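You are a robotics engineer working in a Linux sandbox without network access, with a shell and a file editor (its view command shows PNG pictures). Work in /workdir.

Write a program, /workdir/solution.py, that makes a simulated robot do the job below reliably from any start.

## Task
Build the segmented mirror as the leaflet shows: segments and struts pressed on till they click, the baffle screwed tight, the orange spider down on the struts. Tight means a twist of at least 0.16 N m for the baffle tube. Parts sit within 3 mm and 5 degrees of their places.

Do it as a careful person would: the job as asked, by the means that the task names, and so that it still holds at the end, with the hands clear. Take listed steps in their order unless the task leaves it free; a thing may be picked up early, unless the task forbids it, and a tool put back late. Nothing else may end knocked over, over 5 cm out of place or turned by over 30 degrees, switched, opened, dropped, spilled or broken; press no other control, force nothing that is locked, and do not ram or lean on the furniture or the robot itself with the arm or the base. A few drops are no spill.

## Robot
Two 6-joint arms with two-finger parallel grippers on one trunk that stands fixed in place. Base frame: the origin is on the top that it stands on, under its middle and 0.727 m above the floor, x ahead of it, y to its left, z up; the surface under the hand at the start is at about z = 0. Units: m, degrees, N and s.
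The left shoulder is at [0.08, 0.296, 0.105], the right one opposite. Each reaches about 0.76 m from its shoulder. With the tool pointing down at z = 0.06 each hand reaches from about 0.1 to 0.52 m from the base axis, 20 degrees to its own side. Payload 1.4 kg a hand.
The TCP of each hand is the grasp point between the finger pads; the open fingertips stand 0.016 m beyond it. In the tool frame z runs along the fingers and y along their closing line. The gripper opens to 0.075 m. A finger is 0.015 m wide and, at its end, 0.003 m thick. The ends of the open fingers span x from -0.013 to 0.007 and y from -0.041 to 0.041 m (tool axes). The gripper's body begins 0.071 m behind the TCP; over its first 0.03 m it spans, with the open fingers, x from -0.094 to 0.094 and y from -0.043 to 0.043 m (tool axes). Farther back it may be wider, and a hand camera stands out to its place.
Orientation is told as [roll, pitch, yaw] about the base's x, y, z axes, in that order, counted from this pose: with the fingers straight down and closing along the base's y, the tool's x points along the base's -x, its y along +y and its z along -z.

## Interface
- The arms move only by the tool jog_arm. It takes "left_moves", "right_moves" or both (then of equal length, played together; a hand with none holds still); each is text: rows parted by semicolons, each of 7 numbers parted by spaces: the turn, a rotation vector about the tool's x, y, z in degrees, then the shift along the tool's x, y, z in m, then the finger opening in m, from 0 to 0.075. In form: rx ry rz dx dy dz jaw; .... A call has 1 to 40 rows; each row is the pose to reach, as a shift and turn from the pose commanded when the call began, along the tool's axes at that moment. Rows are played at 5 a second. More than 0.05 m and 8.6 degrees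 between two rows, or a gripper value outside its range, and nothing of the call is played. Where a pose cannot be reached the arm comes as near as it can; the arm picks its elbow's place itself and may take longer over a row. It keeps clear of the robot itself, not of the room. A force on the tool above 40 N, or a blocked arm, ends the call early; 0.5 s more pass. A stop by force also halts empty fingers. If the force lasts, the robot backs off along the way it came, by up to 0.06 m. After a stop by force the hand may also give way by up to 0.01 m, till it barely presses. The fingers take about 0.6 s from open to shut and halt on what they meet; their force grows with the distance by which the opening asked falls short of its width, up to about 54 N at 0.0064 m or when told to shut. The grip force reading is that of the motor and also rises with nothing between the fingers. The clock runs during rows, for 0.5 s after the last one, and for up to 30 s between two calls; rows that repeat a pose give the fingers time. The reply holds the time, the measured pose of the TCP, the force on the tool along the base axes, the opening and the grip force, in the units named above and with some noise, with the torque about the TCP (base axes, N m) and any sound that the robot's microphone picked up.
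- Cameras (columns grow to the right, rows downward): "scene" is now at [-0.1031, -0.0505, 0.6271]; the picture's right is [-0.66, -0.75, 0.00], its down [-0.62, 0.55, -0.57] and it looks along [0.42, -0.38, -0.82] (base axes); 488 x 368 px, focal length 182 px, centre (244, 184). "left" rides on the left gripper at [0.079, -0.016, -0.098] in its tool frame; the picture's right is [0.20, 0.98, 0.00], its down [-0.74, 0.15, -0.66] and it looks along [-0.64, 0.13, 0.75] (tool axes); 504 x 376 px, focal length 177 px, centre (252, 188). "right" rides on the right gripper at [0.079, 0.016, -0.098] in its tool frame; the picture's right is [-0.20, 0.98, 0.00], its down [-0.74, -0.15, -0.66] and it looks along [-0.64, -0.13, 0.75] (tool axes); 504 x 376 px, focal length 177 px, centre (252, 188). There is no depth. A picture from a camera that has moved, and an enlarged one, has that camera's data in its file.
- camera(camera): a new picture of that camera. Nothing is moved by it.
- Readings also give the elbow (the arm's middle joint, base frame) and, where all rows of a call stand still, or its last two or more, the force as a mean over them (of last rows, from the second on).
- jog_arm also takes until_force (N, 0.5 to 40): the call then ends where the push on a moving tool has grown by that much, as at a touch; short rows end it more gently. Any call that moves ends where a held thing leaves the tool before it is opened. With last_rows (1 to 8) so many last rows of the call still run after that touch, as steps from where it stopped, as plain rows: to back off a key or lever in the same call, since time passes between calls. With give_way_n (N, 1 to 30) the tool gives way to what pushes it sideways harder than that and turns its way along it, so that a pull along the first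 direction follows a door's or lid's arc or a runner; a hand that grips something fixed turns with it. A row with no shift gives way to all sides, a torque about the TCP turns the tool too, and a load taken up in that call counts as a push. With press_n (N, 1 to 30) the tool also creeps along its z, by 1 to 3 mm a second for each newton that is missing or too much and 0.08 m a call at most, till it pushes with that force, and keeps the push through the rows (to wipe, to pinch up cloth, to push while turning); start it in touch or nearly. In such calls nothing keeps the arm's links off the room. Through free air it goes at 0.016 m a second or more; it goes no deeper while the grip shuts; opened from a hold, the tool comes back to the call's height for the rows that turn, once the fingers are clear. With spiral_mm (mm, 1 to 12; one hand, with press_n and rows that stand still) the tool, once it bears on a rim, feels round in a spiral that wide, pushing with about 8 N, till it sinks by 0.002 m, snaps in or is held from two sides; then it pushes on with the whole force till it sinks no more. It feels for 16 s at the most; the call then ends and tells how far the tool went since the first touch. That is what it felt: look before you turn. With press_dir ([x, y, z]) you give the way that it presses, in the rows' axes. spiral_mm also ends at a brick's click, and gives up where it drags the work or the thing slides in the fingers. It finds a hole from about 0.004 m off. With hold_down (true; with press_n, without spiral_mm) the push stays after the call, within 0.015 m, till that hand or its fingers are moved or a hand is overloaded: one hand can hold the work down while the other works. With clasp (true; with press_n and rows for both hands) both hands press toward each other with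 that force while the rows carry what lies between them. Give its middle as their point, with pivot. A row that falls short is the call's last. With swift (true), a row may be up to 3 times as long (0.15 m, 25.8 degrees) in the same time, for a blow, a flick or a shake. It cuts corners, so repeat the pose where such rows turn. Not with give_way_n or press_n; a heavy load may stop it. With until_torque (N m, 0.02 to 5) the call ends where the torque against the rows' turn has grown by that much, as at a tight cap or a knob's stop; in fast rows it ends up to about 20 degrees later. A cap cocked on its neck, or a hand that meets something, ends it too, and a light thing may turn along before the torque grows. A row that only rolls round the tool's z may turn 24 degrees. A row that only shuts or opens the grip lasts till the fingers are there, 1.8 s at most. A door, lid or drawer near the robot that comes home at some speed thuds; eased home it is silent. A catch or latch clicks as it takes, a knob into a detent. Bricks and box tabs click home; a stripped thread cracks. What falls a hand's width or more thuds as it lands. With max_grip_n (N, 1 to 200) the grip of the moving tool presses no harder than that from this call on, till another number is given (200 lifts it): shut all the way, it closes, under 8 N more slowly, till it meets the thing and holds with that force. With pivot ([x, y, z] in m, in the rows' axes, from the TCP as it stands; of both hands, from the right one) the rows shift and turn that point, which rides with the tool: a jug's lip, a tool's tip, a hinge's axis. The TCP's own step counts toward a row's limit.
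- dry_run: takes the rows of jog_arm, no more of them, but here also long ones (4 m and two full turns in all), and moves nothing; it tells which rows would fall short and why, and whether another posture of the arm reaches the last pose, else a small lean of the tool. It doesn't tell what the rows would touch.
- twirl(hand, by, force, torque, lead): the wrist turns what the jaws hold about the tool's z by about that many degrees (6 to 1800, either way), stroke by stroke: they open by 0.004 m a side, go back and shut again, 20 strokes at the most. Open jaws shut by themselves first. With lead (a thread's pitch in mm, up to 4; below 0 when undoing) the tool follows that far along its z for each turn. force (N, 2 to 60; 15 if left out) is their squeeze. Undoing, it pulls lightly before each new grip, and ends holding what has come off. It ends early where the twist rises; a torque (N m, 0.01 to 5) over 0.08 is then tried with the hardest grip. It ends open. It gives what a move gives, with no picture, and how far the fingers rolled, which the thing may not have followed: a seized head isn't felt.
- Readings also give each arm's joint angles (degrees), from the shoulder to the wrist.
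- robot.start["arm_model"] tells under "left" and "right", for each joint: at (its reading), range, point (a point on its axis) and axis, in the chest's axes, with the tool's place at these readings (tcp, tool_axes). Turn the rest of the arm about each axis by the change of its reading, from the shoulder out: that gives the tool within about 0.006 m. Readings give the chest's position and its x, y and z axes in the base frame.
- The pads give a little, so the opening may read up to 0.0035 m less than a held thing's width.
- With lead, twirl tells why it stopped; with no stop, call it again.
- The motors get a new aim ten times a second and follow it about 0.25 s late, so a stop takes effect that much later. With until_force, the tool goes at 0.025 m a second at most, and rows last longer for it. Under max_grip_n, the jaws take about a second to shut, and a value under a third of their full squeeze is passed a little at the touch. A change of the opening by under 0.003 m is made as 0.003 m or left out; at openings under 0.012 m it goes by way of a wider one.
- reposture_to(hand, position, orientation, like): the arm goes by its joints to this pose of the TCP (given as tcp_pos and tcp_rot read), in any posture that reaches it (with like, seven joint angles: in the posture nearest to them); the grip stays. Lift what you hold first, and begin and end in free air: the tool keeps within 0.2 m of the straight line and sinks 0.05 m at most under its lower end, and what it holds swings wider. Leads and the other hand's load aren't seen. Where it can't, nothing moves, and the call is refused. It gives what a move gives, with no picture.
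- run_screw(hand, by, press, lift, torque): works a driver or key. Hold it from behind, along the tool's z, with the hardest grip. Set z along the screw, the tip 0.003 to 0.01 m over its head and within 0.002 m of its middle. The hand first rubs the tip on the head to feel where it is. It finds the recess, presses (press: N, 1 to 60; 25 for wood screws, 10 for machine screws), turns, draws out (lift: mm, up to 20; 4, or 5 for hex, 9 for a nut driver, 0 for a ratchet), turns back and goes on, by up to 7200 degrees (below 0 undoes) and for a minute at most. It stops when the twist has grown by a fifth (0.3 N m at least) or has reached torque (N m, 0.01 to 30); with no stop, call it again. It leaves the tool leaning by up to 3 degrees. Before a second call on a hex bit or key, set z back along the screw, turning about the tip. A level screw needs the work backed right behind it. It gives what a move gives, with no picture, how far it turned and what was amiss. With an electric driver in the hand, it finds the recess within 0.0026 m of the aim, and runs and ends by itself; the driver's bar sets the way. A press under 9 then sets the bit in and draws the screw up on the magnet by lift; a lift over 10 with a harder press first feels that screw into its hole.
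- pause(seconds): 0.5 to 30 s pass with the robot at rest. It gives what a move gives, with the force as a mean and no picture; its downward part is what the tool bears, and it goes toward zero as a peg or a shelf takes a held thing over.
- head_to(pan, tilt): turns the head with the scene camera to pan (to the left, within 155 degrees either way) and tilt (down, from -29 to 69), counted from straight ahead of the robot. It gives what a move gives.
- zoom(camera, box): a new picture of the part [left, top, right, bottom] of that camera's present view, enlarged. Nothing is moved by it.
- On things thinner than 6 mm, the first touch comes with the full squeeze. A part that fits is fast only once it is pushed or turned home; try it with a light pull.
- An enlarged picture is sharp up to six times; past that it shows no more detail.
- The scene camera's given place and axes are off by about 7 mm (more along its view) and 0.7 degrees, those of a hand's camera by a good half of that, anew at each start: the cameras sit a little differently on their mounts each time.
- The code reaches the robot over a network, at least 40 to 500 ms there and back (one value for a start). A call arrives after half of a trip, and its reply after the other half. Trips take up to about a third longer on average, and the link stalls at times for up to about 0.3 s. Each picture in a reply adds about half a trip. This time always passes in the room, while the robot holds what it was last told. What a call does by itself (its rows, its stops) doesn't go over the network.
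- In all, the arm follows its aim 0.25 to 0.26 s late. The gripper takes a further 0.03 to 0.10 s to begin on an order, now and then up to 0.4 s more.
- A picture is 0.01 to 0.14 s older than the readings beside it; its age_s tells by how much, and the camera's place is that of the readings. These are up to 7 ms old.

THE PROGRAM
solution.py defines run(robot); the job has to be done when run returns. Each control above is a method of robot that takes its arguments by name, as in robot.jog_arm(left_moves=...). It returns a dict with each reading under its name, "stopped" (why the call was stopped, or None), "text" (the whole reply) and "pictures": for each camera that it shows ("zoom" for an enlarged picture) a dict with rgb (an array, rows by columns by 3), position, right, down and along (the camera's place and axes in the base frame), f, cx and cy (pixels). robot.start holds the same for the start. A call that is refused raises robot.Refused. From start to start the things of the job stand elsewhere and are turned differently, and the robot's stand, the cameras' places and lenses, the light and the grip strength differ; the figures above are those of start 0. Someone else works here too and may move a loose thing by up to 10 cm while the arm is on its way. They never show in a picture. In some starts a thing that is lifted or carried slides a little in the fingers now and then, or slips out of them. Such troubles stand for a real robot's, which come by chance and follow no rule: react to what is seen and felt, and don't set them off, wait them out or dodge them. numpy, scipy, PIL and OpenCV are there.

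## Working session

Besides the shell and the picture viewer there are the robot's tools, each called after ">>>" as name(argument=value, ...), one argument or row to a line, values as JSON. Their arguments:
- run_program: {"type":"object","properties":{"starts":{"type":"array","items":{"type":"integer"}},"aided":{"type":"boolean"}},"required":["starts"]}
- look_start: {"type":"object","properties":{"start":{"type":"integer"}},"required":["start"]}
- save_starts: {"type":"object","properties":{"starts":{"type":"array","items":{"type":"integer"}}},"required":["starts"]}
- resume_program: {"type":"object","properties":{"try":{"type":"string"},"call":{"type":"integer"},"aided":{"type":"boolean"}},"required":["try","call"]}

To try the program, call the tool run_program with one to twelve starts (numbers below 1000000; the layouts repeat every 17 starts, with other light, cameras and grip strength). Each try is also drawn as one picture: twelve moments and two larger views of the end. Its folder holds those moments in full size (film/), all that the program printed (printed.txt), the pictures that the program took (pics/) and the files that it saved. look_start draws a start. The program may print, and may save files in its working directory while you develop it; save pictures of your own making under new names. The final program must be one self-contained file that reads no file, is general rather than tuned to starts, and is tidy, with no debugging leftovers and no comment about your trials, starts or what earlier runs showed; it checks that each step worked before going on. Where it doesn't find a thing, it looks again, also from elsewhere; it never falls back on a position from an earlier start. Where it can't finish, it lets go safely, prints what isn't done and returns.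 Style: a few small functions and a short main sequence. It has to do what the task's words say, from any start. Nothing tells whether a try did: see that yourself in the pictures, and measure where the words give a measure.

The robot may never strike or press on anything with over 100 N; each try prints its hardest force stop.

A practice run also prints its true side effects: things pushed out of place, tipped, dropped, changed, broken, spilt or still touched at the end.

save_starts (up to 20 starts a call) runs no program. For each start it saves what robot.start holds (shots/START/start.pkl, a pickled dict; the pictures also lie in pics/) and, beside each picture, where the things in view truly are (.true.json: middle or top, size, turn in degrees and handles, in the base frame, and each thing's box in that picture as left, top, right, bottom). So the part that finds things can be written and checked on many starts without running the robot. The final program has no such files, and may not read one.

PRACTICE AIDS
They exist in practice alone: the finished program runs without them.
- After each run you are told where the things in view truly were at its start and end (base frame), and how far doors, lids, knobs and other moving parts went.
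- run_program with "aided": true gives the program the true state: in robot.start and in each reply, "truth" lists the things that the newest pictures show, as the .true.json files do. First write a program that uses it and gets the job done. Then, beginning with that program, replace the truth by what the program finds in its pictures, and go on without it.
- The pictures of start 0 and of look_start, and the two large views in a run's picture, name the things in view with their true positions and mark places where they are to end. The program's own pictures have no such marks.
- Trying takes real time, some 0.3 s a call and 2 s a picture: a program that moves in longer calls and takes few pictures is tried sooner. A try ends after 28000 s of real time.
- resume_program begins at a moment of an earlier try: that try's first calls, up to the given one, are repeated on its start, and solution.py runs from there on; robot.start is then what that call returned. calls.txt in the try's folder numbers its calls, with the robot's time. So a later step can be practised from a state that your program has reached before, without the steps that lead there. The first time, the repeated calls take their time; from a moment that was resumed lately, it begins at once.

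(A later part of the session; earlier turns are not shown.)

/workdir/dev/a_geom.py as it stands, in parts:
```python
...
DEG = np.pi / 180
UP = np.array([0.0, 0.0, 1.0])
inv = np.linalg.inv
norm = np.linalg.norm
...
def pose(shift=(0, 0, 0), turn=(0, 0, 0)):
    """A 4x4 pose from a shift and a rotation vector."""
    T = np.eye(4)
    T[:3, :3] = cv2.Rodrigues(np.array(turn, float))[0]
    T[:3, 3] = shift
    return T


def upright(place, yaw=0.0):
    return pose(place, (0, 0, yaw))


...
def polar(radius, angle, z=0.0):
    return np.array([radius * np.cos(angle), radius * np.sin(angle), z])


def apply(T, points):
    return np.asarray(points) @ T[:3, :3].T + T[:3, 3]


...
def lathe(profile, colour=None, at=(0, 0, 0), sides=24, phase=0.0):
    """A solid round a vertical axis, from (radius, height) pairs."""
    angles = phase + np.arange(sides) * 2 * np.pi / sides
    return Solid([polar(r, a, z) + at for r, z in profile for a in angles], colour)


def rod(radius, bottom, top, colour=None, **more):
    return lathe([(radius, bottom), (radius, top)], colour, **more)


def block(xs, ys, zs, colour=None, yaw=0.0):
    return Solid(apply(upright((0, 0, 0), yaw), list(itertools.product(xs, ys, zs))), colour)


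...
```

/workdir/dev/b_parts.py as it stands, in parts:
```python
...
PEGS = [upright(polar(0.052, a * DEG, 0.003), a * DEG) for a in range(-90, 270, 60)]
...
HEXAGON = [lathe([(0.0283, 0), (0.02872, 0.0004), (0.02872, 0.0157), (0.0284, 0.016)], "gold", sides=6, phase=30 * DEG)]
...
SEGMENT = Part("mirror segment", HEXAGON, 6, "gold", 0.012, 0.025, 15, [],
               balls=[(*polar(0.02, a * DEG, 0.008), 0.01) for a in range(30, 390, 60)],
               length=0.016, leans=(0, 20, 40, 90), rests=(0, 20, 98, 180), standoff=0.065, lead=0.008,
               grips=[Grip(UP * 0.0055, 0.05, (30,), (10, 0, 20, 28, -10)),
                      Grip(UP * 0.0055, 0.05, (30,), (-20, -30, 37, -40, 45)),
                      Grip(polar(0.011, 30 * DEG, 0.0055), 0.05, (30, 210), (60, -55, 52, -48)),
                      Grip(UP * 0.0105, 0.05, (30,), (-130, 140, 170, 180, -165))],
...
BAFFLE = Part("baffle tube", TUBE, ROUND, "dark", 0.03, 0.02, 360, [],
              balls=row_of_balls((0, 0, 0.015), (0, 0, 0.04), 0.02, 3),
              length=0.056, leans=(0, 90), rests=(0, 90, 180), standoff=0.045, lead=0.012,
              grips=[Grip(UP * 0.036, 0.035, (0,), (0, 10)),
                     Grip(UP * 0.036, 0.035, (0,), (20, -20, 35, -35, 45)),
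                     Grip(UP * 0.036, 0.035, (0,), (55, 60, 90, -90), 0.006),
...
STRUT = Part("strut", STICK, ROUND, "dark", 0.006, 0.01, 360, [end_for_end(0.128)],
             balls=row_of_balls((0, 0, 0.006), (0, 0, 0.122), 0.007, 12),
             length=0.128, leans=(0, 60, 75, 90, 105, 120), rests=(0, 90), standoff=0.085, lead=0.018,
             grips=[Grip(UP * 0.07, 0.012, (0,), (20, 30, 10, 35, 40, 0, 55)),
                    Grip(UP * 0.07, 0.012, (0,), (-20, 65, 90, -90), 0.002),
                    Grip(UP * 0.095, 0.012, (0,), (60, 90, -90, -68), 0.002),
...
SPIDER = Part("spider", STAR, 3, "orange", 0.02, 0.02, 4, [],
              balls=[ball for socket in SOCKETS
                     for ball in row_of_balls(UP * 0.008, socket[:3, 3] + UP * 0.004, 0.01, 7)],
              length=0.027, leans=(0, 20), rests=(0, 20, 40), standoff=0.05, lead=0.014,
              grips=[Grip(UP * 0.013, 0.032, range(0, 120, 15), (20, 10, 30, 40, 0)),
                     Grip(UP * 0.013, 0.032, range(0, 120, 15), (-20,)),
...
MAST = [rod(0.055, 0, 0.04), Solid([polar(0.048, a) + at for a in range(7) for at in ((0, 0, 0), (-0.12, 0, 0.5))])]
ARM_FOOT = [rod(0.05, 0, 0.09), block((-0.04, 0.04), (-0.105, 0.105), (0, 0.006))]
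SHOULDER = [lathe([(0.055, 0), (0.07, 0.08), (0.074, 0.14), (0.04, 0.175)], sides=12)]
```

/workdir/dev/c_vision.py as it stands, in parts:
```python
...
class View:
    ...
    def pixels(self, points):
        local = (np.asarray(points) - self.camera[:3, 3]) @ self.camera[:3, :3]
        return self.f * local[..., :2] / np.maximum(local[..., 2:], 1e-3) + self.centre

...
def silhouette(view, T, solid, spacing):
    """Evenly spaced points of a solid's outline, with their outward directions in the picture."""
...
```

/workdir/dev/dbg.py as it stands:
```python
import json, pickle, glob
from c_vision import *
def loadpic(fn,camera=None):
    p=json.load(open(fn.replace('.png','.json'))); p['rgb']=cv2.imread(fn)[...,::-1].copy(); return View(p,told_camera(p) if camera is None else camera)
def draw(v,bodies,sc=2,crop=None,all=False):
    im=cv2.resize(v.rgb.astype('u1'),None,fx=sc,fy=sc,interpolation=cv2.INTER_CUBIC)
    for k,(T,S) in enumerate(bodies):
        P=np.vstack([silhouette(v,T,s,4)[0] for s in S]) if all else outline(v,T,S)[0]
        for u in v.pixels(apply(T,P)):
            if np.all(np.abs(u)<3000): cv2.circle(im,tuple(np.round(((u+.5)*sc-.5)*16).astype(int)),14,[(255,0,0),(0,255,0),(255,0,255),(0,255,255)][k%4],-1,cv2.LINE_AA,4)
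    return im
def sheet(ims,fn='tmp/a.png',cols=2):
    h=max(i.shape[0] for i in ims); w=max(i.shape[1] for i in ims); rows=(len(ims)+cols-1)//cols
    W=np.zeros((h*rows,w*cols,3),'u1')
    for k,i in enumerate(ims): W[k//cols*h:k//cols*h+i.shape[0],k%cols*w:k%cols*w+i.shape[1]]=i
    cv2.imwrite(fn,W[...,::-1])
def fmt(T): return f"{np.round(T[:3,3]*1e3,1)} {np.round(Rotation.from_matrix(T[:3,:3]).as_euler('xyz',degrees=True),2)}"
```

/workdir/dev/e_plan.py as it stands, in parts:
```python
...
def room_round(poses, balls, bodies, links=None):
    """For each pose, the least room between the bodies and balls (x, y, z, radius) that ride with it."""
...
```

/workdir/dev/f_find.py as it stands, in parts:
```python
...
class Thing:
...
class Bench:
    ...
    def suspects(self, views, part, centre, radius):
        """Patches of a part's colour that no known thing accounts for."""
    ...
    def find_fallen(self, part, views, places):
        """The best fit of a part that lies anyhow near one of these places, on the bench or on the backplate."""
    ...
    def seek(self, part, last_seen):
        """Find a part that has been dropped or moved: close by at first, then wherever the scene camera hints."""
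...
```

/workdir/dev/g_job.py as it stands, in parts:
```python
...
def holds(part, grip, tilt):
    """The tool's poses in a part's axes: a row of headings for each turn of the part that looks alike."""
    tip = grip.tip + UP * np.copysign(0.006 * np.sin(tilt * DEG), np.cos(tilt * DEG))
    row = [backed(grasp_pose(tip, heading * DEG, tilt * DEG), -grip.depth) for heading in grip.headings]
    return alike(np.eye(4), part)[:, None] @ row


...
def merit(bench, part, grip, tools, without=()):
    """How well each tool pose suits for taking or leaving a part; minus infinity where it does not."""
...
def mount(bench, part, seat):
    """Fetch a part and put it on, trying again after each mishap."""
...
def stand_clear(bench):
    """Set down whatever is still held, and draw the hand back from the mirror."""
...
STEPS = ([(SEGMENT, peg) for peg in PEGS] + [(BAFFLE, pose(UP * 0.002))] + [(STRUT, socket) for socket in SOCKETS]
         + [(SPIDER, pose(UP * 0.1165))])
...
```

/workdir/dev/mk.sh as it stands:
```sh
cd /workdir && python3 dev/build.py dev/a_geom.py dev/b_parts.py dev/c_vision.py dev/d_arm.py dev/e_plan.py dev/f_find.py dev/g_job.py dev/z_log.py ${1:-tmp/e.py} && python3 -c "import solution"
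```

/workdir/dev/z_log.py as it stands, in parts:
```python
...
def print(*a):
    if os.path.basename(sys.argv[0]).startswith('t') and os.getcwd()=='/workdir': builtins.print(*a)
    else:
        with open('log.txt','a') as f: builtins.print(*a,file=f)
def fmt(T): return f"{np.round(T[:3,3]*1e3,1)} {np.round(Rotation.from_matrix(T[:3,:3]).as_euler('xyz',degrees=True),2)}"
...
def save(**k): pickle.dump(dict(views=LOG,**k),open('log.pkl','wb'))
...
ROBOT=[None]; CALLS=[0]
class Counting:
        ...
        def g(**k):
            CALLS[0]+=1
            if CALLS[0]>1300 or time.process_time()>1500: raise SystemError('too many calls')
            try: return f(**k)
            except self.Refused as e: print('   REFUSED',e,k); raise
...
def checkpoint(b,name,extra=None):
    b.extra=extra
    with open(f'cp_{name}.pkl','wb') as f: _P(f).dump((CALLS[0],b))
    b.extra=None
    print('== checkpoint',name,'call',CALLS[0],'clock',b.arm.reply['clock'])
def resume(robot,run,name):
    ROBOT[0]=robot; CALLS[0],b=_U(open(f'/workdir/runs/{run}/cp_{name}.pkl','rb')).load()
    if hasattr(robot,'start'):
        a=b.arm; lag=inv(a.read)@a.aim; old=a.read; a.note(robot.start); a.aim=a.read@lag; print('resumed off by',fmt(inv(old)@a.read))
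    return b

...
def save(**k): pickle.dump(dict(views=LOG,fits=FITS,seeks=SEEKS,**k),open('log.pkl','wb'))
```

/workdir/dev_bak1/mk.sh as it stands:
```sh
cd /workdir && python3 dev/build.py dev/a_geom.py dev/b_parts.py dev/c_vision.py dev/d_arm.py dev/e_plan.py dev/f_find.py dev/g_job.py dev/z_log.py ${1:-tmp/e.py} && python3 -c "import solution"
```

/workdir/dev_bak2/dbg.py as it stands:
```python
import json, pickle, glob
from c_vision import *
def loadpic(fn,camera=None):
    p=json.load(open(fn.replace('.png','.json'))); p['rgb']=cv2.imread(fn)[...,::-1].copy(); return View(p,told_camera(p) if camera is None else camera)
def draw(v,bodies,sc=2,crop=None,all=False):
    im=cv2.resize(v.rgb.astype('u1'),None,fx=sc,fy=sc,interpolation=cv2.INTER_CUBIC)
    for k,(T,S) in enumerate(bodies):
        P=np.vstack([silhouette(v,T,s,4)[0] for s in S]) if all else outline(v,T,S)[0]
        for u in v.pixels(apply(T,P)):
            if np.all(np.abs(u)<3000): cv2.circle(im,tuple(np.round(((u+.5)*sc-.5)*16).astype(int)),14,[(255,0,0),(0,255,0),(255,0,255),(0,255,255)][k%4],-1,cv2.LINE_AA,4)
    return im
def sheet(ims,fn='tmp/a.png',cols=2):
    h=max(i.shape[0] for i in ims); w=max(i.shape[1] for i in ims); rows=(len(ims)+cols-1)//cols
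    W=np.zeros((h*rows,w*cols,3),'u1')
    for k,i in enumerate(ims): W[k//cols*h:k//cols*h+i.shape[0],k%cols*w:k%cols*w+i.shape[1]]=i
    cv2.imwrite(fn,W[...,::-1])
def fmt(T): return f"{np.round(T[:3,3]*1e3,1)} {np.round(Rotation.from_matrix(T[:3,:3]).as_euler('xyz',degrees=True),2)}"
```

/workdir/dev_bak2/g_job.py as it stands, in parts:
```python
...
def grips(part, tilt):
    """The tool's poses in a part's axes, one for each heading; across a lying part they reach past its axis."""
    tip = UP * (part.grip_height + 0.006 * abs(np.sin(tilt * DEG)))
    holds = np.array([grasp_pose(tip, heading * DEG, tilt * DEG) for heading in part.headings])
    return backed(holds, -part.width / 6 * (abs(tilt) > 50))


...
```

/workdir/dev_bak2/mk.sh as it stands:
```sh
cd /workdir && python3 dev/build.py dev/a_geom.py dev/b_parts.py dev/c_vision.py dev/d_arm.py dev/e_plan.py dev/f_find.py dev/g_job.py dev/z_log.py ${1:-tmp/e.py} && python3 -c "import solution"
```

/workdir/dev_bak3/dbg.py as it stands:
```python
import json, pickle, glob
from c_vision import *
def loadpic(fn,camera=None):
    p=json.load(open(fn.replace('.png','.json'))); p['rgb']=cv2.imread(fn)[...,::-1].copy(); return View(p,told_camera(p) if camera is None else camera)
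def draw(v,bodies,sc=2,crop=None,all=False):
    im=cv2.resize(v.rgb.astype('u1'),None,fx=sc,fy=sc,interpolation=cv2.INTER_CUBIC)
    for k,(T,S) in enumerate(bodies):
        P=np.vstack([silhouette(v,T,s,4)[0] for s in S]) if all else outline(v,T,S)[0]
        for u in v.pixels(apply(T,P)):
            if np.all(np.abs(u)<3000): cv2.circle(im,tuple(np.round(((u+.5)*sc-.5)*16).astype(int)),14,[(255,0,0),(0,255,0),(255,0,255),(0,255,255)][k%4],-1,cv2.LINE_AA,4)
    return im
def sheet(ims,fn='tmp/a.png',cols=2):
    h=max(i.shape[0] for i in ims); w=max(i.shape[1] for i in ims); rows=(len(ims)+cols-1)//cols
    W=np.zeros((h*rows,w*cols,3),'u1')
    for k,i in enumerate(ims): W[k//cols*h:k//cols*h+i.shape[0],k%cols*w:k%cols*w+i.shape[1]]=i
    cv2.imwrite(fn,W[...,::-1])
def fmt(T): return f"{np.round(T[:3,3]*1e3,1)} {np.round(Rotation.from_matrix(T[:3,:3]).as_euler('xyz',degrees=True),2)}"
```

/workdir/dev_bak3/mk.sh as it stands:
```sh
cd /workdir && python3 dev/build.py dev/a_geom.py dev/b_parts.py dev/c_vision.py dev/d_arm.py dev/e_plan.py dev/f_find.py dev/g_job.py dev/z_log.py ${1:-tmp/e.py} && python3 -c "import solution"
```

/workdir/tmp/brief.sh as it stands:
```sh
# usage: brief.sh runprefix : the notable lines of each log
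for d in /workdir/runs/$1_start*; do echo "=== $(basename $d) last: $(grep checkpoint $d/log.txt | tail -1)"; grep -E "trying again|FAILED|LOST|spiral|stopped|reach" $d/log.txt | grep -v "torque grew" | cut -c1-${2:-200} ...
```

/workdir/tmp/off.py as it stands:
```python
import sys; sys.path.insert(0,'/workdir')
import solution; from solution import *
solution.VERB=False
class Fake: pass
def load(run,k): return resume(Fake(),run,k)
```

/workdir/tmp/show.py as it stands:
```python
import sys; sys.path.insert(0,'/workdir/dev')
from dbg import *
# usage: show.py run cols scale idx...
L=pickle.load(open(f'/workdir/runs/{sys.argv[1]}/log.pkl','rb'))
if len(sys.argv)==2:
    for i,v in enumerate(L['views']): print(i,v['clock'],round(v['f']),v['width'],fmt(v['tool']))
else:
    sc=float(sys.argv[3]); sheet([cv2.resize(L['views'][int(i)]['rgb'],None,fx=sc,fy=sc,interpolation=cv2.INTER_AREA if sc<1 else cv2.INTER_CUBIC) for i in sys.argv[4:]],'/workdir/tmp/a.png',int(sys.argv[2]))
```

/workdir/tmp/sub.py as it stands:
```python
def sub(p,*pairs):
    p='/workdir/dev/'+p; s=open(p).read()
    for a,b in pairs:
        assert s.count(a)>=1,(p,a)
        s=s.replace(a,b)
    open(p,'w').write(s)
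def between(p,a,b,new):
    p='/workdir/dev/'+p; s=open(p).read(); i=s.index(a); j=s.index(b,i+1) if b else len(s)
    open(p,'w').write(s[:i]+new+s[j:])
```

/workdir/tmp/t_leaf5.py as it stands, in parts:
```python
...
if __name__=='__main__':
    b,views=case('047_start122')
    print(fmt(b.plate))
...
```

View /workdir/runs/052_start141/film.png

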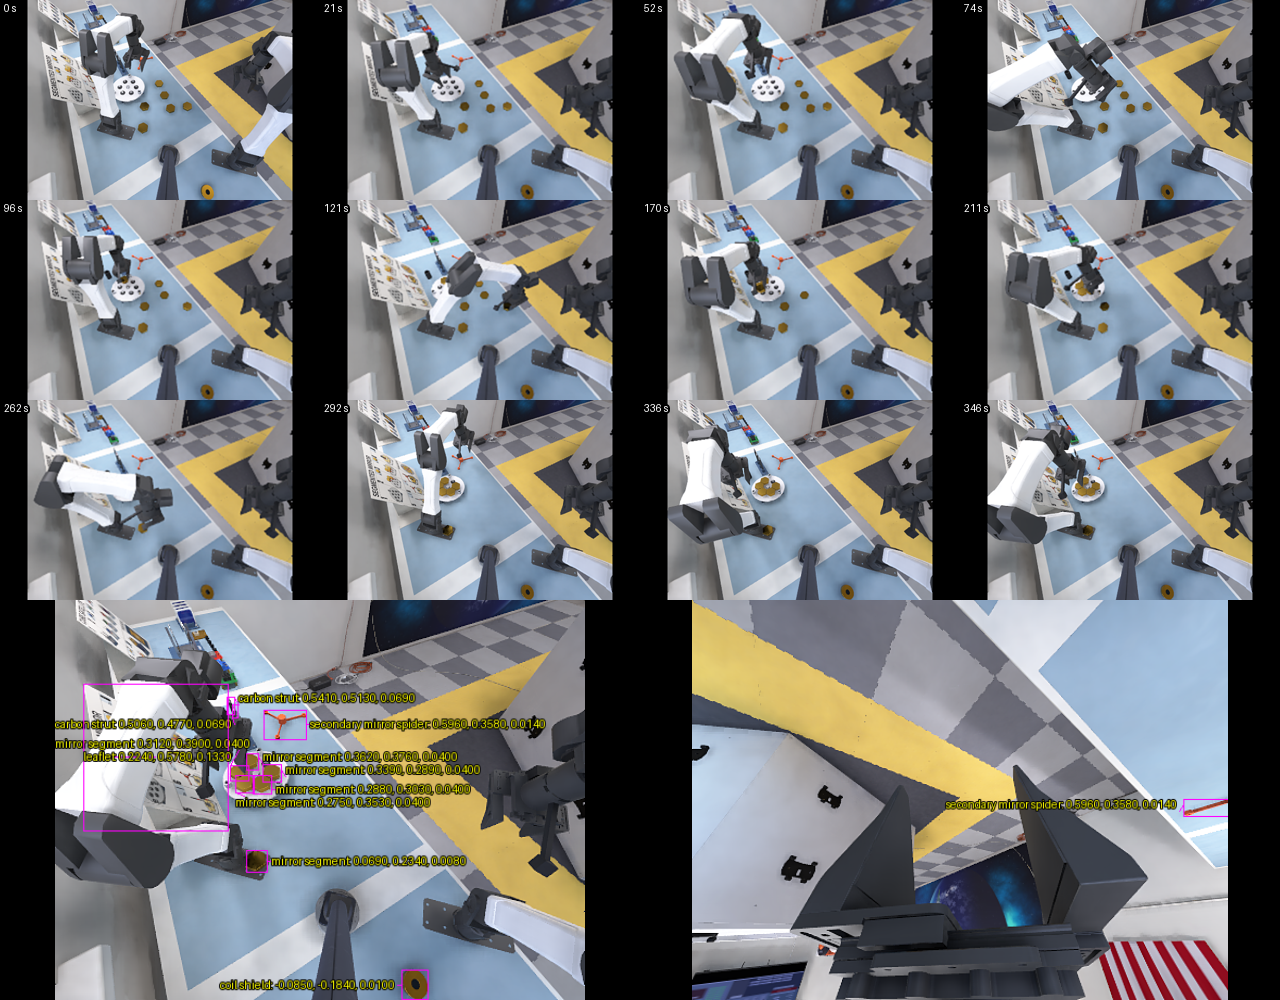

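```bash
cd /workdir; python3 tmp/show.py 052_start141 | awk '$2>258' | cut -c1-100 | head -12; cat > tmp/t_foot.py <<'E'
from off import *
import sys
b=load('052_start141','seek1'); views=b.extra; ims=[]
for v in views:
    im=v.rgb.astype('u1').copy()
    for T,sol,c in ((pose(b.arm.chain.base),ARM_FOOT,(0,255,0)),(pose(b.arm.chain.base),SHOULDER,(255,0,0)),(upright((0.082,0.229,0),-124*DEG),HEXAGON,(0,255,255))):
        for s in sol:
            p,_=silhouette(v,T,s,3)
            for q in v.pixels(apply(T,p)): cv2.circle(im,tuple(int(a) for a in q),1,c,-1)
    ims.append(im)
cv2.imwrite('tmp/a.png',np.hstack(ims)[...,::-1])
E
python3 tmp/t_foot.py
```

```text
43 261.9 411 0.0645 [118.7 160.3  83.6] [179.86   0.19 131.15]
44 264.9 361 0.0645 [117.3 162.2  52.4] [1.7978e+02 1.5000e-01 1.3111e+02]
45 268.0 177 0.0645 [ 96.9 163.9 126.5] [-179.81    9.99  172.37]
46 271.6 177 0.0645 [110.3 180.  125.4] [179.84  10.31 113.15]
47 275.8 177 0.0645 [131.1 178.2 126.9] [179.45   9.72  52.89]
48 288.2 177 0.0645 [607.6 216.3  71.3] [ 179.95   59.6  -120.12]
49 292.0 177 0.0645 [580.8 300.4 145.4] [ 179.88   29.73 -179.45]
50 304.7 177 0.0645 [613.7 332.3  71.5] [ 179.16   59.19 -109.  ]
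51 308.6 177 0.0645 [570.6 409.9 146.6] [-179.83   30.   -167.49]
52 318.1 177 0.0645 [570.5 409.8 146.4] [-179.89   29.95 -167.48]
53 318.1 640 0.0645 [570.5 409.8 146.4] [-179.89   29.95 -167.48]
54 318.1 910 0.0645 [570.5 409.8 146.4] [-179.89   29.95 -167.48]
```

View /workdir/tmp/a.png

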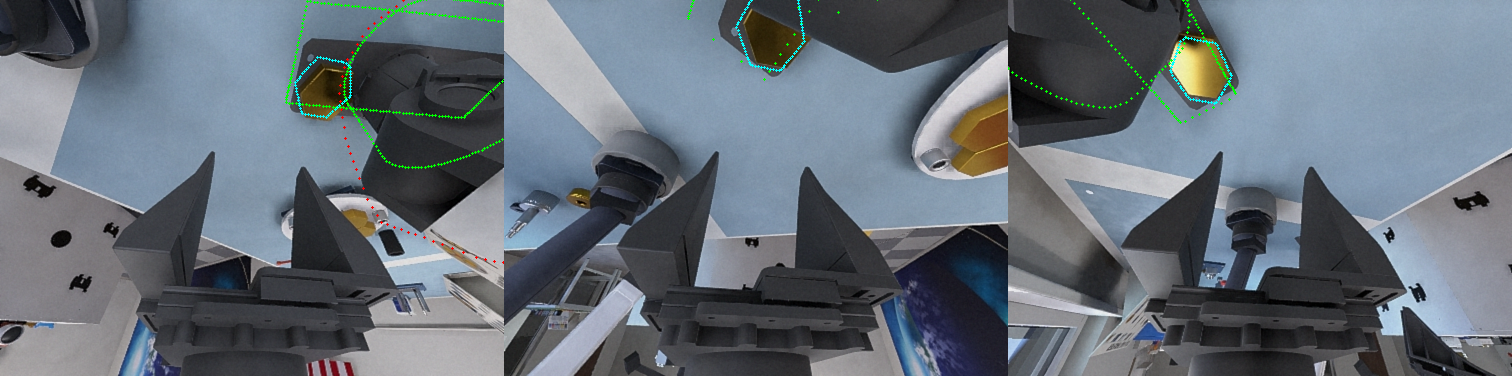

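```bash
cd /workdir; cat > tmp/t_mc.py <<'E'
from off import *
import glob,re,os,builtins,sys,time
solution.print=lambda *a:None
runs={}
for f in sorted(glob.glob('runs/0[45]*/cp_0.pkl')):
    r=f.split('/')[1]
    if r!='047_start122': runs[int(r.split('start')[1])%17]=r
rng=np.random.default_rng(int(sys.argv[1])); out=[]
for lay,r in sorted(runs.items()):
    if lay%2!=int(sys.argv[1])%2: continue
    b=load(r,0); loose=list(b.loose); res=[]
    for t in loose:
        if t.kind is STRUT: continue
        for _ in range(5):
            for _ in range(30):
                T=upright(t.pose[:3,3]+polar(rng.uniform(.05,.1),rng.uniform(0,7)),rng.uniform(0,7))
                b.loose=[u for u in loose if u is not t]
                bodies=[x for x in b.bodies() if x[1] is not ARM_FOOT]+[(pose(b.arm.chain.base),[rod(0.035,0,.1)])]
                if room_round(T[None],np.array(t.kind.balls),bodies)[0]>0.003 and apply(inv(b.plate),T[:3,3])[0]>-0.33: break
            order=[SEGMENT,BAFFLE,STRUT,SPIDER]
            b.loose=[u for u in loose if order.index(u.kind)>order.index(t.kind)]+[Thing(t.kind,T)]
            seat={SEGMENT:PEGS[5],BAFFLE:pose(UP*0.002),SPIDER:pose(UP*.1165)}[t.kind]
            best=max((merit(b,t.kind,g,T@holds(t.kind,g,tl),[T]).max() for g in t.kind.grips for tl in g.tilts if abs(tl)<66))
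            out.append((lay,t.kind.name,T[:2,3]-b.arm.chain.base[:2],apply(inv(b.plate),T[:3,3])[:2],best))
            if best<-3: builtins.print(lay,t.kind.name,T[:2,3].round(3),'r',round(norm(out[-1][2]),3),'plate',out[-1][3].round(3),round(best,1),flush=True)
builtins.print(len(out),sum(o[4]<-3 for o in out),sum(o[4]==-np.inf for o in out))
E
(timeout 560 python3 tmp/t_mc.py 0 > tmp/mc0.txt 2>&1 &); timeout 560 python3 tmp/t_mc.py 1 > tmp/mc1.txt 2>&1; sleep 10; cat tmp/mc0.txt tmp/mc1.txt
```

```text
0 baffle tube [ 0.741 -0.528] r 0.718 plate [ 0.034 -0.435] -inf
14 baffle tube [ 0.801 -0.366] r 0.744 plate [ 0.172 -0.343] -inf
360 2 2
7 spider [ 0.773 -0.614] r 0.78 plate [-0.009 -0.507] -inf
7 spider [ 0.765 -0.618] r 0.773 plate [-0.017 -0.504] -inf
7 spider [ 0.752 -0.568] r 0.742 plate [ 0.009 -0.459] -inf
9 mirror segment [0.722 0.525] r 0.699 plate [0.027 0.45 ] -inf
13 mirror segment [ 0.742 -0.449] r 0.698 plate [-0.205  0.407] -inf
13 mirror segment [ 0.746 -0.475] r 0.708 plate [-0.189  0.429] -inf
13 mirror segment [ 0.735 -0.475] r 0.698 plate [-0.181  0.421] -inf
320 7 7
```

```bash
cd /workdir; cat > tmp/t_foot2.py <<'E'
from off import *
b=load('052_start141','seek1'); base=b.arm.chain.base
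for r,ang in ((0.074,-73),(0.066,-90),(0.08,-40),(0.09,-90),(0.10,-60),(0.11,-90)):
  for yaw in (-124,-94):
    T=upright(base+polar(r,ang*DEG),yaw*DEG)
    print(r,ang,yaw,{tl:round(float(m),1) for g in SEGMENT.grips[:3] for tl in g.tilts if (m:=merit(b,SEGMENT,g,T@holds(SEGMENT,g,tl),[T]).max())>-np.inf})
T=upright((0.082,0.229,0),-124*DEG); views=b.extra
for bodies in (0,1):
    if bodies:
        for v in views: v.bodies=[x for x in v.bodies if len(x[1])!=2]
    print([np.round(p,3) for p in b.suspects(views,SEGMENT,np.array([0.118,0.159,0]),0.16)])
    f=b.find_fallen(SEGMENT,views,[T[:3,3]])
E
python3 tmp/t_foot2.py 2>&1 | sed 's/np.float64//g' | cut -c1-200
```

```text
0.074 -73 -124 {}
0.074 -73 -94 {}
0.066 -90 -124 {}
0.066 -90 -94 {}
0.08 -40 -124 {}
0.08 -40 -94 {-30: -8.2}
0.09 -90 -124 {-30: -0.1}
0.09 -90 -94 {-30: -0.1}
0.1 -60 -124 {-30: 0.2}
0.1 -60 -94 {-20: 0.2, -30: 0.4}
0.11 -90 -124 {-10: -0.3, -20: -0.1, -30: -0.1, -40: -0.1}
0.11 -90 -94 {-20: -0.1, -30: -0.1, -40: -0.1, -48: -0.1}
[]
    fallen [ 82.9 230.5  19.4] [ 112.38   76.01 -169.07] 0.28 39 True [(0.57), (0.23), (0.29)]
    fallen [ 85.4 234.    7.8] [-1.06  2.   56.57] 0.72 96 True [(0.7), (0.66), (0.77)]
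    fallen [ 85.3 234.1   6.4] [  -4.29   16.98 -124.22] 0.71 99 True [(0.75), (0.64), (0.63)]
    fallen [ 85.3 234.2   7.5] [ 1.29  3.82 -3.43] 0.74 99 True [(0.67), (0.67), (0.76)]
[array([0.086, 0.231, 0.   ]), array([0.042, 0.023, 0.   ]), array([-0.006,  0.059,  0.   ])]
    fallen [ 76.6 224.2  25. ] [-145.83   82.26  -80.49] 0.23 39 True [(0.48), (0.25), (0.12)]
    fallen [ 85.3 234.1   7.3] [  -5.77   29.14 -123.14] 0.59 106 True [(0.81), (0.5), (0.55)]
    fallen [ 85.5 233.9   7.9] [-2.49  0.41 -3.34] 0.77 143 True [(0.83), (0.62), (0.77)]
    fallen [ 85.3 233.9   8.1] [ -1.43   7.78 115.69] 0.79 146 True [(0.83), (0.64), (0.76)]
```

```bash
cd /workdir; for r in 046_start115 052_start142 052_start143 052_start154 033_start33 035_start22 052_start190; do echo "== $r"; grep -E "choose|fallen|not where|LOST|seek" runs/$r/log.txt | sed 's/np.float64//g' | awk '/choose/{c=$0} /seek/{print c} /fallen/{f=$0} /not where|LOST/{print f; print}' | cut -c1-110 | head -8; done
```

```text
== 046_start115
  choose mirror segment [ 414.  -143.4   -0.1] [-0.01  0.03 -7.9 ] tilt 10 score 1.29
    fallen [ 446.2 -200.1    6.8] [  1.1   -0.53 -74.47] 0.94 136 True [(0.9), (0.9), (0.88)]
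the mirror segment was not where it had been; trying again
== 052_start142
  choose mirror segment [ 74.1 -98.5  -0.1] [-0.22  0.01 27.89] tilt 10 score 1.06
    fallen [118.6 -29.9   9.4] [ 0.55  1.01 38.34] 0.91 100 True [(0.9), (0.88), (0.89)]
the mirror segment was not where it had been; trying again
== 052_start143
  choose mirror segment [ 376.7 -442.     0.6] [-0.03  0.   41.44] tilt 10 score 1.05
    fallen [ 413.9 -410.1    6.4] [ -0.65   4.15 104.58] 0.93 116 True [(0.93), (0.81), (0.92)]
the mirror segment was not where it had been; trying again
== 052_start154
  choose mirror segment [159.3 -49.1   0. ] [0.02 0.04 2.12] tilt 10 score 1.28
    fallen [202.1 -15.9  10.3] [0.39 1.95 4.65] 0.79 94 True [(0.93), (0.91), (0.92)]
the mirror segment was not where it had been; trying again
== 033_start33

    fallen [ 115.3 -308.3    8. ] [ 0.32  0.57 45.31] 0.86 96 False
the mirror segment was not where it had been; trying again
== 035_start22
  choose mirror segment [250.  460.8  21.5] [54.43 25.16 31.15] tilt 45 score -4.32
    fallen [289.2 443.5   9.6] [-2.96 -2.02 20.48] 0.89 48 False
the mirror segment was not where it had been; trying again
== 052_start190

      LOST at [189.4 -64.6   0.1] [-0.    0.    0.22] 0.0
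  choose mirror segment [188.1 -64.1   0.1] [ 0.02 -0.19  0.42] tilt 10 score 0.9
    fallen [149.4   7.2   8.9] [  0.76   1.1  126.49] 0.79 107 True [(0.9), (0.87), (0.89)]
      LOST at [150.1   9.4  33.5] [ -0.01   0.01 126.05] 0.0
  choose mirror segment [149.4   7.    0.9] [  0.     0.   126.49] tilt 10 score 0.91
    fallen [149.4   9.2   9.8] [   4.96    6.84 -114.99] 0.86 78 True [(0.9), (0.9)]
      LOST at [ 336.  -244.6   63.5] [ 1.96 -5.01 -1.92] 0.0
```

```bash
cd /workdir/tmp; cat > p_foot.py <<'E'
from sub import sub
sub('b_parts.py',
("ARM_FOOT = [rod(0.05, 0, 0.09), block((-0.04, 0.04), (-0.105, 0.105), (0, 0.006))]","ARM_FOOT = [rod(0.038, 0, 0.09)]"),
("SHOULDER = [lathe([(0.055, 0), (0.07, 0.08),","SHOULDER = [lathe([(0.045, 0.045), (0.07, 0.08),"),
("(60, -55, 52, -48)),","(60, -55, 52, -48, -37, -28, -18)),"))
E
python3 p_foot.py; cd ..; sh dev/mk.sh; sed -i 's/^b=load(.052_start141.,.seek1.); /b=load("052_start141","seek1"); b.fixed[1:3]=[(T,ARM_FOOT) for T,_ in b.fixed[1:3]]; /; /^T=upright((0.082/,$d' tmp/t_foot2.py; python3 tmp/t_foot2.py
```

```text
0.074 -73 -124 {-37: -8.5, -28: -8.4}
0.074 -73 -94 {}
0.066 -90 -124 {-37: -0.2}
0.066 -90 -94 {}
0.08 -40 -124 {}
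0.08 -40 -94 {-30: -8.2, -28: 0.1}
0.09 -90 -124 {-30: 0.0, -37: -8.3, -28: 0.8, -18: 0.1}
0.09 -90 -94 {-30: 0.3, -48: -8.3, -28: 0.7}
0.1 -60 -124 {-30: 0.8, -48: -8.5, -37: -8.4, -28: 0.8, -18: -0.1}
0.1 -60 -94 {-20: 0.2, -30: 0.8, -37: 0.5, -28: 0.8, -18: 0.8}
0.11 -90 -124 {-10: 0.1, -20: 0.8, -30: 0.8, -40: 0.5, -37: 0.8, -28: 0.8, -18: 0.8}
0.11 -90 -94 {-20: 0.4, -30: 0.8, -40: -0.0, -48: 0.4, -37: 0.5, -28: 0.8, -18: 0.8}
```

```bash
cd /workdir/tmp; python3 -c "
from sub import sub
sub('b_parts.py',('(60, -55, 52, -48, -37, -28, -18)),','(60, -55, 52, -48, -42, -37, -32, -27, -20)),'))
sub('z_log.py',('np.set_printoptions(suppress=True,linewidth=200)','np.set_printoptions(suppress=True,linewidth=200,legacy=\"1.25\"); import warnings; warnings.filterwarnings(\"ignore\",\"Gimbal\")'))
"; cd ..; sh dev/mk.sh; python3 tmp/t_foot2.py | head -6
```

```text
0.074 -73 -124 {-37: -8.5, -32: 0.2}
0.074 -73 -94 {}
0.066 -90 -124 {-37: -0.2}
0.066 -90 -94 {-32: -8.5}
0.08 -40 -124 {-32: -8.5}
0.08 -40 -94 {-30: -8.2, -32: 0.3, -27: -0.1}
```

>>> run_program(
  starts=[141,144,145,146,147,148],
  aided=true,
)

```text
start 141: the program ran to its end; ended at 717 s after 514 calls; force stops 0; side effects: none; picture: runs/053_start141/film.png
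truly, at the start (base frame, m): secondary mirror spider middle [0.596, 0.358, 0.014], turned 98.0 degrees; mirror segment middle [0.103, 0.162, 0.008], turned -139.0 degrees; mirror segment middle [0.425, 0.162, 0.008], turned -42.0 degrees; mirror segment middle [0.298, -0.048, 0.008], turned 104.0 degrees; mirror segment middle [0.23, 0.198, 0.008], turned 28.0 degrees; mirror segment middle [0.34, 0.103, 0.008], turned -43.0 degrees; mirror segment middle [0.258, 0.045, 0.008], turned 154.0 degrees; baffle tube middle [0.392, 0.516, 0.028], turned -89.0 degrees; carbon strut middle [0.47, 0.442, 0.069], turned 45.0 degrees; carbon strut middle [0.506, 0.477, 0.069], turned 45.0 degrees; carbon strut middle [0.541, 0.513, 0.069], turned 45.0 degrees; leaflet middle [0.224, 0.578, 0.133], turned 48.0 degrees
truly, at the end (base frame, m): secondary mirror spider middle [0.309, 0.355, 0.159], turned 45.0 degrees; mirror segment middle [0.375, 0.326, 0.04], turned -15.0 degrees; mirror segment middle [0.339, 0.289, 0.04], turned -15.0 degrees; mirror segment middle [0.312, 0.39, 0.04], turned 165.0 degrees; mirror segment middle [0.288, 0.303, 0.04], turned -15.0 degrees; mirror segment middle [0.275, 0.353, 0.04], turned -15.0 degrees; mirror segment middle [0.362, 0.376, 0.04], turned -135.0 degrees; baffle tube middle [0.325, 0.339, 0.056], turned 180.0 degrees; carbon strut middle [0.262, 0.403, 0.094], turned 45.0 degrees; carbon strut middle [0.302, 0.252, 0.094], turned -1.0 degrees; carbon strut middle [0.412, 0.363, 0.094], turned 29.0 degrees; coil shield middle [-0.085, -0.184, 0.01], turned 45.0 degrees; leaflet middle [0.224, 0.578, 0.133], turned 48.0 degrees

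start 144: the program ran to its end; ended at 830 s after 503 calls; force stops 0; side effects: none; picture: runs/053_start144/film.png
truly, at the start (base frame, m): secondary mirror spider middle [0.5, -0.593, 0.014], turned 170.0 degrees; mirror segment middle [0.264, -0.323, 0.008], turned 41.0 degrees; mirror segment middle [0.136, -0.102, 0.008], turned 32.0 degrees; mirror segment middle [0.015, -0.151, 0.008], turned 15.0 degrees; mirror segment middle [0.19, -0.201, 0.008], turned 34.0 degrees; mirror segment middle [0.241, 0.132, 0.008], turned -152.0 degrees; mirror segment middle [0.147, 0.044, 0.008], turned 54.0 degrees; baffle tube middle [0.215, -0.412, 0.028], turned 90.0 degrees; carbon strut middle [0.442, -0.329, 0.069], turned -45.0 degrees; carbon strut middle [0.477, -0.364, 0.069], turned -45.0 degrees; carbon strut middle [0.513, -0.4, 0.069], turned -45.0 degrees; leaflet middle [0.517, -0.051, 0.133], turned -43.0 degrees
truly, at the end (base frame, m): secondary mirror spider middle [0.346, -0.206, 0.159], turned -165.0 degrees; mirror segment middle [0.353, -0.134, 0.04], turned 75.0 degrees; mirror segment middle [0.39, -0.17, 0.04], turned 15.0 degrees; mirror segment middle [0.289, -0.197, 0.04], turned -105.0 degrees; mirror segment middle [0.303, -0.147, 0.04], turned 75.0 degrees; mirror segment middle [0.326, -0.234, 0.04], turned 135.0 degrees; baffle tube middle [0.339, -0.184, 0.056], turned 151.0 degrees; carbon strut middle [0.403, -0.12, 0.094], turned 15.0 degrees; carbon strut middle [0.252, -0.161, 0.094], turned 15.0 degrees; leaflet middle [0.517, -0.051, 0.133], turned -43.0 degrees; coil shield middle [-0.184, 0.226, 0.01], turned -45.0 degrees

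start 145: the program ran to its end; ended at 765 s after 525 calls; force stops 0; side effects: none; picture: runs/053_start145/film.png
truly, at the start (base frame, m): secondary mirror spider middle [0.213, -0.093, 0.014], turned -162.0 degrees; mirror segment middle [0.323, 0.426, 0.008], turned 120.0 degrees; mirror segment middle [0.151, 0.229, 0.008], turned -150.0 degrees; mirror segment middle [0.437, 0.366, 0.008], turned 22.0 degrees; mirror segment middle [0.271, 0.293, 0.008], turned 23.0 degrees; mirror segment middle [0.498, 0.628, 0.008], turned 65.0 degrees; baffle tube middle [0.058, 0.142, 0.028], turned -129.0 degrees; carbon strut middle [0.237, 0.124, 0.069], turned -135.0 degrees; carbon strut middle [0.202, 0.088, 0.069], turned -135.0 degrees; carbon strut middle [0.166, 0.053, 0.069], turned -135.0 degrees; leaflet middle [0.569, 0.097, 0.133], turned -127.0 degrees
truly, at the end (base frame, m): secondary mirror spider middle [0.398, 0.21, 0.159], turned -135.0 degrees; mirror segment middle [0.345, 0.19, 0.04], turned 45.0 degrees; mirror segment middle [0.419, 0.263, 0.04], turned -75.0 degrees; mirror segment middle [0.395, 0.176, 0.04], turned -75.0 degrees; mirror segment middle [0.368, 0.277, 0.04], turned 105.0 degrees; mirror segment middle [0.432, 0.213, 0.04], turned 45.0 degrees; mirror segment middle [0.332, 0.24, 0.04], turned -75.0 degrees; baffle tube middle [0.382, 0.226, 0.056], turned -78.0 degrees; carbon strut middle [0.445, 0.163, 0.094], turned -104.0 degrees; carbon strut middle [0.405, 0.313, 0.094], turned -75.0 degrees; carbon strut middle [0.295, 0.203, 0.094], turned -105.0 degrees; computer board middle [-0.093, -0.122, 0.02], turned -140.0 degrees; battery board middle [-0.173, -0.202, 0.022], turned -131.0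 degrees

start 146: the program ran to its end; ended at 899 s after 558 calls; force stops 0; side effects: none; picture: runs/053_start146/film.png
truly, at the start (base frame, m): secondary mirror spider middle [0.449, -0.553, 0.014], turned 127.0 degrees; mirror segment middle [0.252, -0.096, 0.008], turned -103.0 degrees; mirror segment middle [0.23, -0.285, 0.008], turned 178.0 degrees; mirror segment middle [0.278, -0.372, 0.008], turned -39.0 degrees; mirror segment middle [0.151, -0.194, 0.008], turned -141.0 degrees; mirror segment middle [-0.002, -0.198, 0.008], turned 76.0 degrees; mirror segment middle [0.179, -0.002, 0.008], turned -91.0 degrees; baffle tube middle [0.239, -0.447, 0.028], turned 36.0 degrees; carbon strut middle [0.477, -0.364, 0.069], turned -45.0 degrees; carbon strut middle [0.513, -0.4, 0.069], turned -45.0 degrees; carbon strut middle [0.548, -0.435, 0.069], turned -45.0 degrees; leaflet middle [0.57, -0.152, 0.133], turned -50.0 degrees
truly, at the end (base frame, m): secondary mirror spider middle [0.381, -0.241, 0.159], turned -165.0 degrees; mirror segment middle [0.412, -0.256, 0.04], turned -105.0 degrees; mirror segment middle [0.338, -0.182, 0.04], turned -105.0 degrees; mirror segment middle [0.388, -0.169, 0.04], turned -45.0 degrees; mirror segment middle [0.325, -0.233, 0.04], turned 135.0 degrees; mirror segment middle [0.361, -0.269, 0.04], turned 135.0 degrees; mirror segment middle [0.425, -0.206, 0.04], turned -105.0 degrees; baffle tube middle [0.375, -0.219, 0.056], turned 93.0 degrees; carbon strut middle [0.438, -0.156, 0.094], turned 3.0 degrees; carbon strut middle [0.288, -0.196, 0.094], turned 15.0 degrees; carbon strut middle [0.398, -0.306, 0.094], turned -30.0 degrees; coil shield middle [-0.148, 0.191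, 0.01], turned -45.0 degrees

start 147: the program ran to its end; ended at 689 s after 515 calls; force stops 0; side effects: none; picture: runs/053_start147/film.png
truly, at the start (base frame, m): secondary mirror spider middle [0.671, 0.395, 0.014], turned 62.0 degrees; mirror segment middle [0.178, 0.28, 0.008], turned 91.0 degrees; mirror segment middle [0.46, 0.235, 0.008], turned 0.0 degrees; mirror segment middle [0.396, 0.073, 0.008], turned 150.0 degrees; mirror segment middle [0.107, 0.128, 0.008], turned 118.0 degrees; mirror segment middle [0.271, -0.088, 0.008], turned 177.0 degrees; mirror segment middle [0.251, 0.173, 0.008], turned -87.0 degrees; baffle tube middle [0.35, 0.135, 0.028], turned -140.0 degrees; carbon strut middle [0.47, 0.442, 0.069], turned 45.0 degrees; carbon strut middle [0.506, 0.477, 0.069], turned 45.0 degrees; carbon strut middle [0.541, 0.513, 0.069], turned 45.0 degrees; leaflet middle [0.223, 0.558, 0.133], turned 46.0 degrees
truly, at the end (base frame, m): secondary mirror spider middle [0.31, 0.355, 0.159], turned 45.0 degrees; mirror segment middle [0.375, 0.326, 0.04], turned 165.0 degrees; mirror segment middle [0.312, 0.39, 0.04], turned 45.0 degrees; mirror segment middle [0.275, 0.353, 0.04], turned -135.0 degrees; mirror segment middle [0.339, 0.289, 0.04], turned 165.0 degrees; mirror segment middle [0.288, 0.303, 0.04], turned 165.0 degrees; mirror segment middle [0.362, 0.376, 0.04], turned -15.0 degrees; baffle tube middle [0.325, 0.339, 0.056], turned -93.0 degrees; carbon strut middle [0.262, 0.403, 0.094], turned 46.0 degrees; carbon strut middle [0.302, 0.252, 0.094], turned 0.0 degrees; carbon strut middle [0.412, 0.363, 0.094], turned 31.0 degrees; leaflet middle [0.223, 0.558, 0.133], turned 46.0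 degrees

start 148: the program ran to its end; ended at 774 s after 542 calls; force stops 0; side effects: none; picture: runs/053_start148/film.png
truly, at the start (base frame, m): secondary mirror spider middle [0.627, -0.657, 0.014], turned -131.0 degrees; mirror segment middle [0.26, -0.277, 0.008], turned -24.0 degrees; mirror segment middle [0.15, -0.213, 0.008], turned -104.0 degrees; mirror segment middle [0.35, -0.37, 0.008], turned 149.0 degrees; mirror segment middle [0.248, -0.163, 0.008], turned -24.0 degrees; mirror segment middle [0.286, -0.071, 0.008], turned -55.0 degrees; mirror segment middle [0.103, -0.028, 0.008], turned 69.0 degrees; baffle tube middle [0.443, -0.505, 0.028], turned -161.0 degrees; carbon strut middle [0.513, -0.4, 0.069], turned -45.0 degrees; carbon strut middle [0.548, -0.435, 0.069], turned -45.0 degrees; carbon strut middle [0.583, -0.47, 0.069], turned -45.0 degrees; coil shield middle [-0.113, 0.156, 0.01], turned -45.0 degrees
truly, at the end (base frame, m): secondary mirror spider middle [0.427, -0.239, 0.159], turned -45.0 degrees; mirror segment middle [0.373, -0.218, 0.04], turned -45.0 degrees; mirror segment middle [0.424, -0.204, 0.04], turned 75.0 degrees; mirror segment middle [0.46, -0.241, 0.04], turned -45.0 degrees; mirror segment middle [0.36, -0.268, 0.04], turned -45.0 degrees; baffle tube middle [0.41, -0.255, 0.056], turned -177.0 degrees; carbon strut middle [0.474, -0.191, 0.094], turned -1.0 degrees; carbon strut middle [0.323, -0.231, 0.094], turned 0.0 degrees; coil shield middle [-0.113, 0.156, 0.01], turned -45.0 degrees; valve core middle [-0.17, 0.226, 0.046], turned -45.0 degrees; leaflet middle [0.56, -0.128, 0.133], turned -45.0 degrees
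```

```bash
cd /workdir; sh tmp/brief.sh 053 150 6 | grep -v "Warn\|found = \|spiral\|since the first" | cut -c1-170
```

```text
=== 053_start141 last: == checkpoint 11 call 513 clock 713.3
   . 165.3 tool [411.6 260.4  95. ] [ -1.32 -17.98   0.57] F [ 0.1  0.1 -0.1] w 0.0 34.8 ['stopped in row 6 (left hand): the held thing left the tool;
the arm was stopped on its way; trying again
      LOST at [417.6 259.3  77.1] [-5.46 -6.21 30.63] 0.0
   . 292.2 tool [104.9 156.9  76.4] [-0.45 -9.88 11.04] F [-0.6 -3.4  2.1] w 0.0645 0.0 ["left hand out of reach, approached as far as the arm can: ro
the hand was stopped on its way to the mirror segment; trying again
   . 304.2 tool [130.3 165.5  61.1] [   0.22   -9.56 -169.16] F [ 1.4 -0.2  2. ] w 0.0645 0.1 ["left hand out of reach, approached as far as the arm c
=== 053_start144 last: == checkpoint 11 call 502 clock 825.0
   . 281.6 tool [212.2 108.7  70.7] [ -0.23 -19.93  58.36] F [-2.4 -5.2 -1.5] w 0.0644 0.1 ['right hand out of reach, approached as far as the arm can
the hand was stopped on its way to the mirror segment; trying again
=== 053_start145 last: == checkpoint 11 call 524 clock 760.5
=== 053_start146 last: == checkpoint 11 call 557 clock 894.5
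=== 053_start147 last: == checkpoint 11 call 514 clock 685.4
=== 053_start148 last: == checkpoint 11 call 541 clock 769.5
```

```bash
cd /workdir; grep -E "choose|trying|LOST|reach" runs/053_start141/log.txt | sed 's/left hand out of reach, approached as far as the arm can//' | cut -c1-260 | head -20
```

```text
  choose mirror segment [274.3  44.5  -0.1] [ 0.03 -0.12 34.31] tilt 10 score 1.35
  choose mirror segment [314.5 -48.5   0.1] [-0.1  -0.2  44.33] tilt 10 score 1.12
  choose mirror segment [441.  162.1   0.2] [-0.06 -0.55 18.62] tilt 10 score 1.12
the arm was stopped on its way; trying again
      LOST at [417.6 259.3  77.1] [-5.46 -6.21 30.63] 0.0
  choose mirror segment [356.6 102.7   0. ] [-0.01 -0.13 17.4 ] tilt 10 score 1.1
  choose mirror segment [245.4 196.1  -0. ] [ 0.02 -0.12 28.32] tilt 10 score 1.17
  choose mirror segment [426.1 218.7  -0.5] [  0.     0.   145.76] tilt 10 score 1.15
  choose mirror segment [118.1 159.5   0. ] [-0.07 -0.03 41.01] tilt 10 score 0.34
   . 292.2 tool [104.9 156.9  76.4] [-0.45 -9.88 11.04] F [-0.6 -3.4  2.1] w 0.0645 0.0 [": row 3 (row 3: the arm would meet the robot's body; short by 0.013 m and 0.0 degrees)"]
the hand was stopped on its way to the mirror segment; trying again
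  choose mirror segment [118.7 161.5   1.1] [ 0.    0.   40.98] tilt 10 score 0.1
   . 304.2 tool [130.3 165.5  61.1] [   0.22   -9.56 -169.16] F [ 1.4 -0.2  2. ] w 0.0645 0.1 [": row 4 (row 4: the arm would meet the robot's body; short by 0.005 m and 0.0 degrees)"]
the hand was stopped on its way to the mirror segment; trying again
  choose mirror segment [119.3 162.2   0.7] [ 0.    0.   41.07] tilt 0 score -0.22
  choose baffle tube [405.7 517.1  -0.5] [ 0.24 -0.29  3.51] tilt 0 score 1.49
  choose strut [483.3 442.5   5.5] [ 0.09  0.63 45.41] tilt 20 score 1.59
  choose strut [519.2 478.3   8.7] [ 0.02 -0.2  45.47] tilt 20 score 1.59
  choose strut [554.7 510.1  11.4] [-0.03 -0.24 45.22] tilt 30 score 1.45
  choose spider [637.7 365.6   0.1] [-0.72 -0.38 68.56] tilt 30 score 1.18
```

```bash
cd /workdir; cat > tmp/e2.py <<'E'
def run(robot):
    global VERB; VERB=False
    robot=ROBOT[0]=Counting(robot); b=None
    try:
        b=resume(robot,'052_start141','seek1'); b.fixed[1:3]=[(T,ARM_FOOT) for T,_ in b.fixed[1:3]]
        b.seek(SEGMENT,upright((0.1186,0.159,0))); mount(b,*STEPS[5])
        checkpoint(b,6); stand_clear(b); print('parked',fmt(b.arm.tool))
    except Trouble as t: print('FAILED',t)
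    finally:
        save(error=b.arm and b.arm.error,mount=b.arm and b.arm.mount,plate=b.plate)
E
sh dev/mk.sh tmp/e2.py
```

```text
(no output)
```

>>> resume_program(
  try="052_start141",
  call=216,
  aided=true,
)

```text
start 141: the program ran to its end; ended at 318 s after 27 calls; force stops 0; side effects: none; picture: runs/054_start141/film.png
truly, at the start (base frame, m): secondary mirror spider middle [0.596, 0.358, 0.014], turned 98.0 degrees; mirror segment middle [0.103, 0.162, 0.008], turned -139.0 degrees; mirror segment middle [0.425, 0.162, 0.008], turned -42.0 degrees; mirror segment middle [0.298, -0.048, 0.008], turned 104.0 degrees; mirror segment middle [0.23, 0.198, 0.008], turned 28.0 degrees; mirror segment middle [0.34, 0.103, 0.008], turned -43.0 degrees; mirror segment middle [0.258, 0.045, 0.008], turned 154.0 degrees; baffle tube middle [0.392, 0.516, 0.028], turned -89.0 degrees; carbon strut middle [0.47, 0.442, 0.069], turned 45.0 degrees; carbon strut middle [0.506, 0.477, 0.069], turned 45.0 degrees; carbon strut middle [0.541, 0.513, 0.069], turned 45.0 degrees; leaflet middle [0.224, 0.578, 0.133], turned 48.0 degrees
truly, at the end (base frame, m): secondary mirror spider middle [0.596, 0.358, 0.014], turned 98.0 degrees; mirror segment middle [0.069, 0.234, 0.008], turned -124.0 degrees; carbon strut middle [0.47, 0.442, 0.069], turned 45.0 degrees; carbon strut middle [0.506, 0.477, 0.069], turned 45.0 degrees; carbon strut middle [0.541, 0.513, 0.069], turned 45.0 degrees; coil shield middle [-0.085, -0.184, 0.01], turned 45.0 degrees; leaflet middle [0.224, 0.578, 0.133], turned 48.0 degrees
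```

```bash
cd /workdir; grep -v "  plate\|press \|lower" runs/054_start141/log.txt | sed 's/left hand out of reach, approached as far as the arm can//; s/   \. //' | cut -c1-220 | uniq | head -50
```

```text
276.0 tool [131.2 178.8 127.5] [   0.4   -9.9 -127.1] F [ 0.3 -1.   0.9] w 0.0645 0.0 ['taken']
resumed off by [0.1 0.2 0.1] [ 0.  0. -0.]
== checkpoint seek1 call 223 clock 289.1
    fallen [ 94.6 139.   29.9] [  0.  40. -40.] 0.0 0 True [0.0, 0.01, 0.01]
    fallen [130.6 163.   32.9] [30. 90.  0.] 0.0 0 True [0.0, 0.0, 0.01]
    fallen [ 79.1 227.5  20.5] [-172.45   80.38  -97.66] 0.24 40 True [0.52, 0.22, 0.17]
    fallen [ 85.7 233.8   5.9] [  -1.23   23.75 -123.85] 0.6 107 True [0.8, 0.68, 0.44]
    fallen [ 86.1 234.1   6.1] [   6.93    8.15 -123.17] 0.6 109 True [0.82, 0.72, 0.43]
    fallen [ 85.4 233.9   7.8] [-6.5  -4.46 -4.53] 0.74 136 True [0.84, 0.73, 0.55]
no mirror segment can be gripped; trying again
FAILED the mirror segment could not be put on
```

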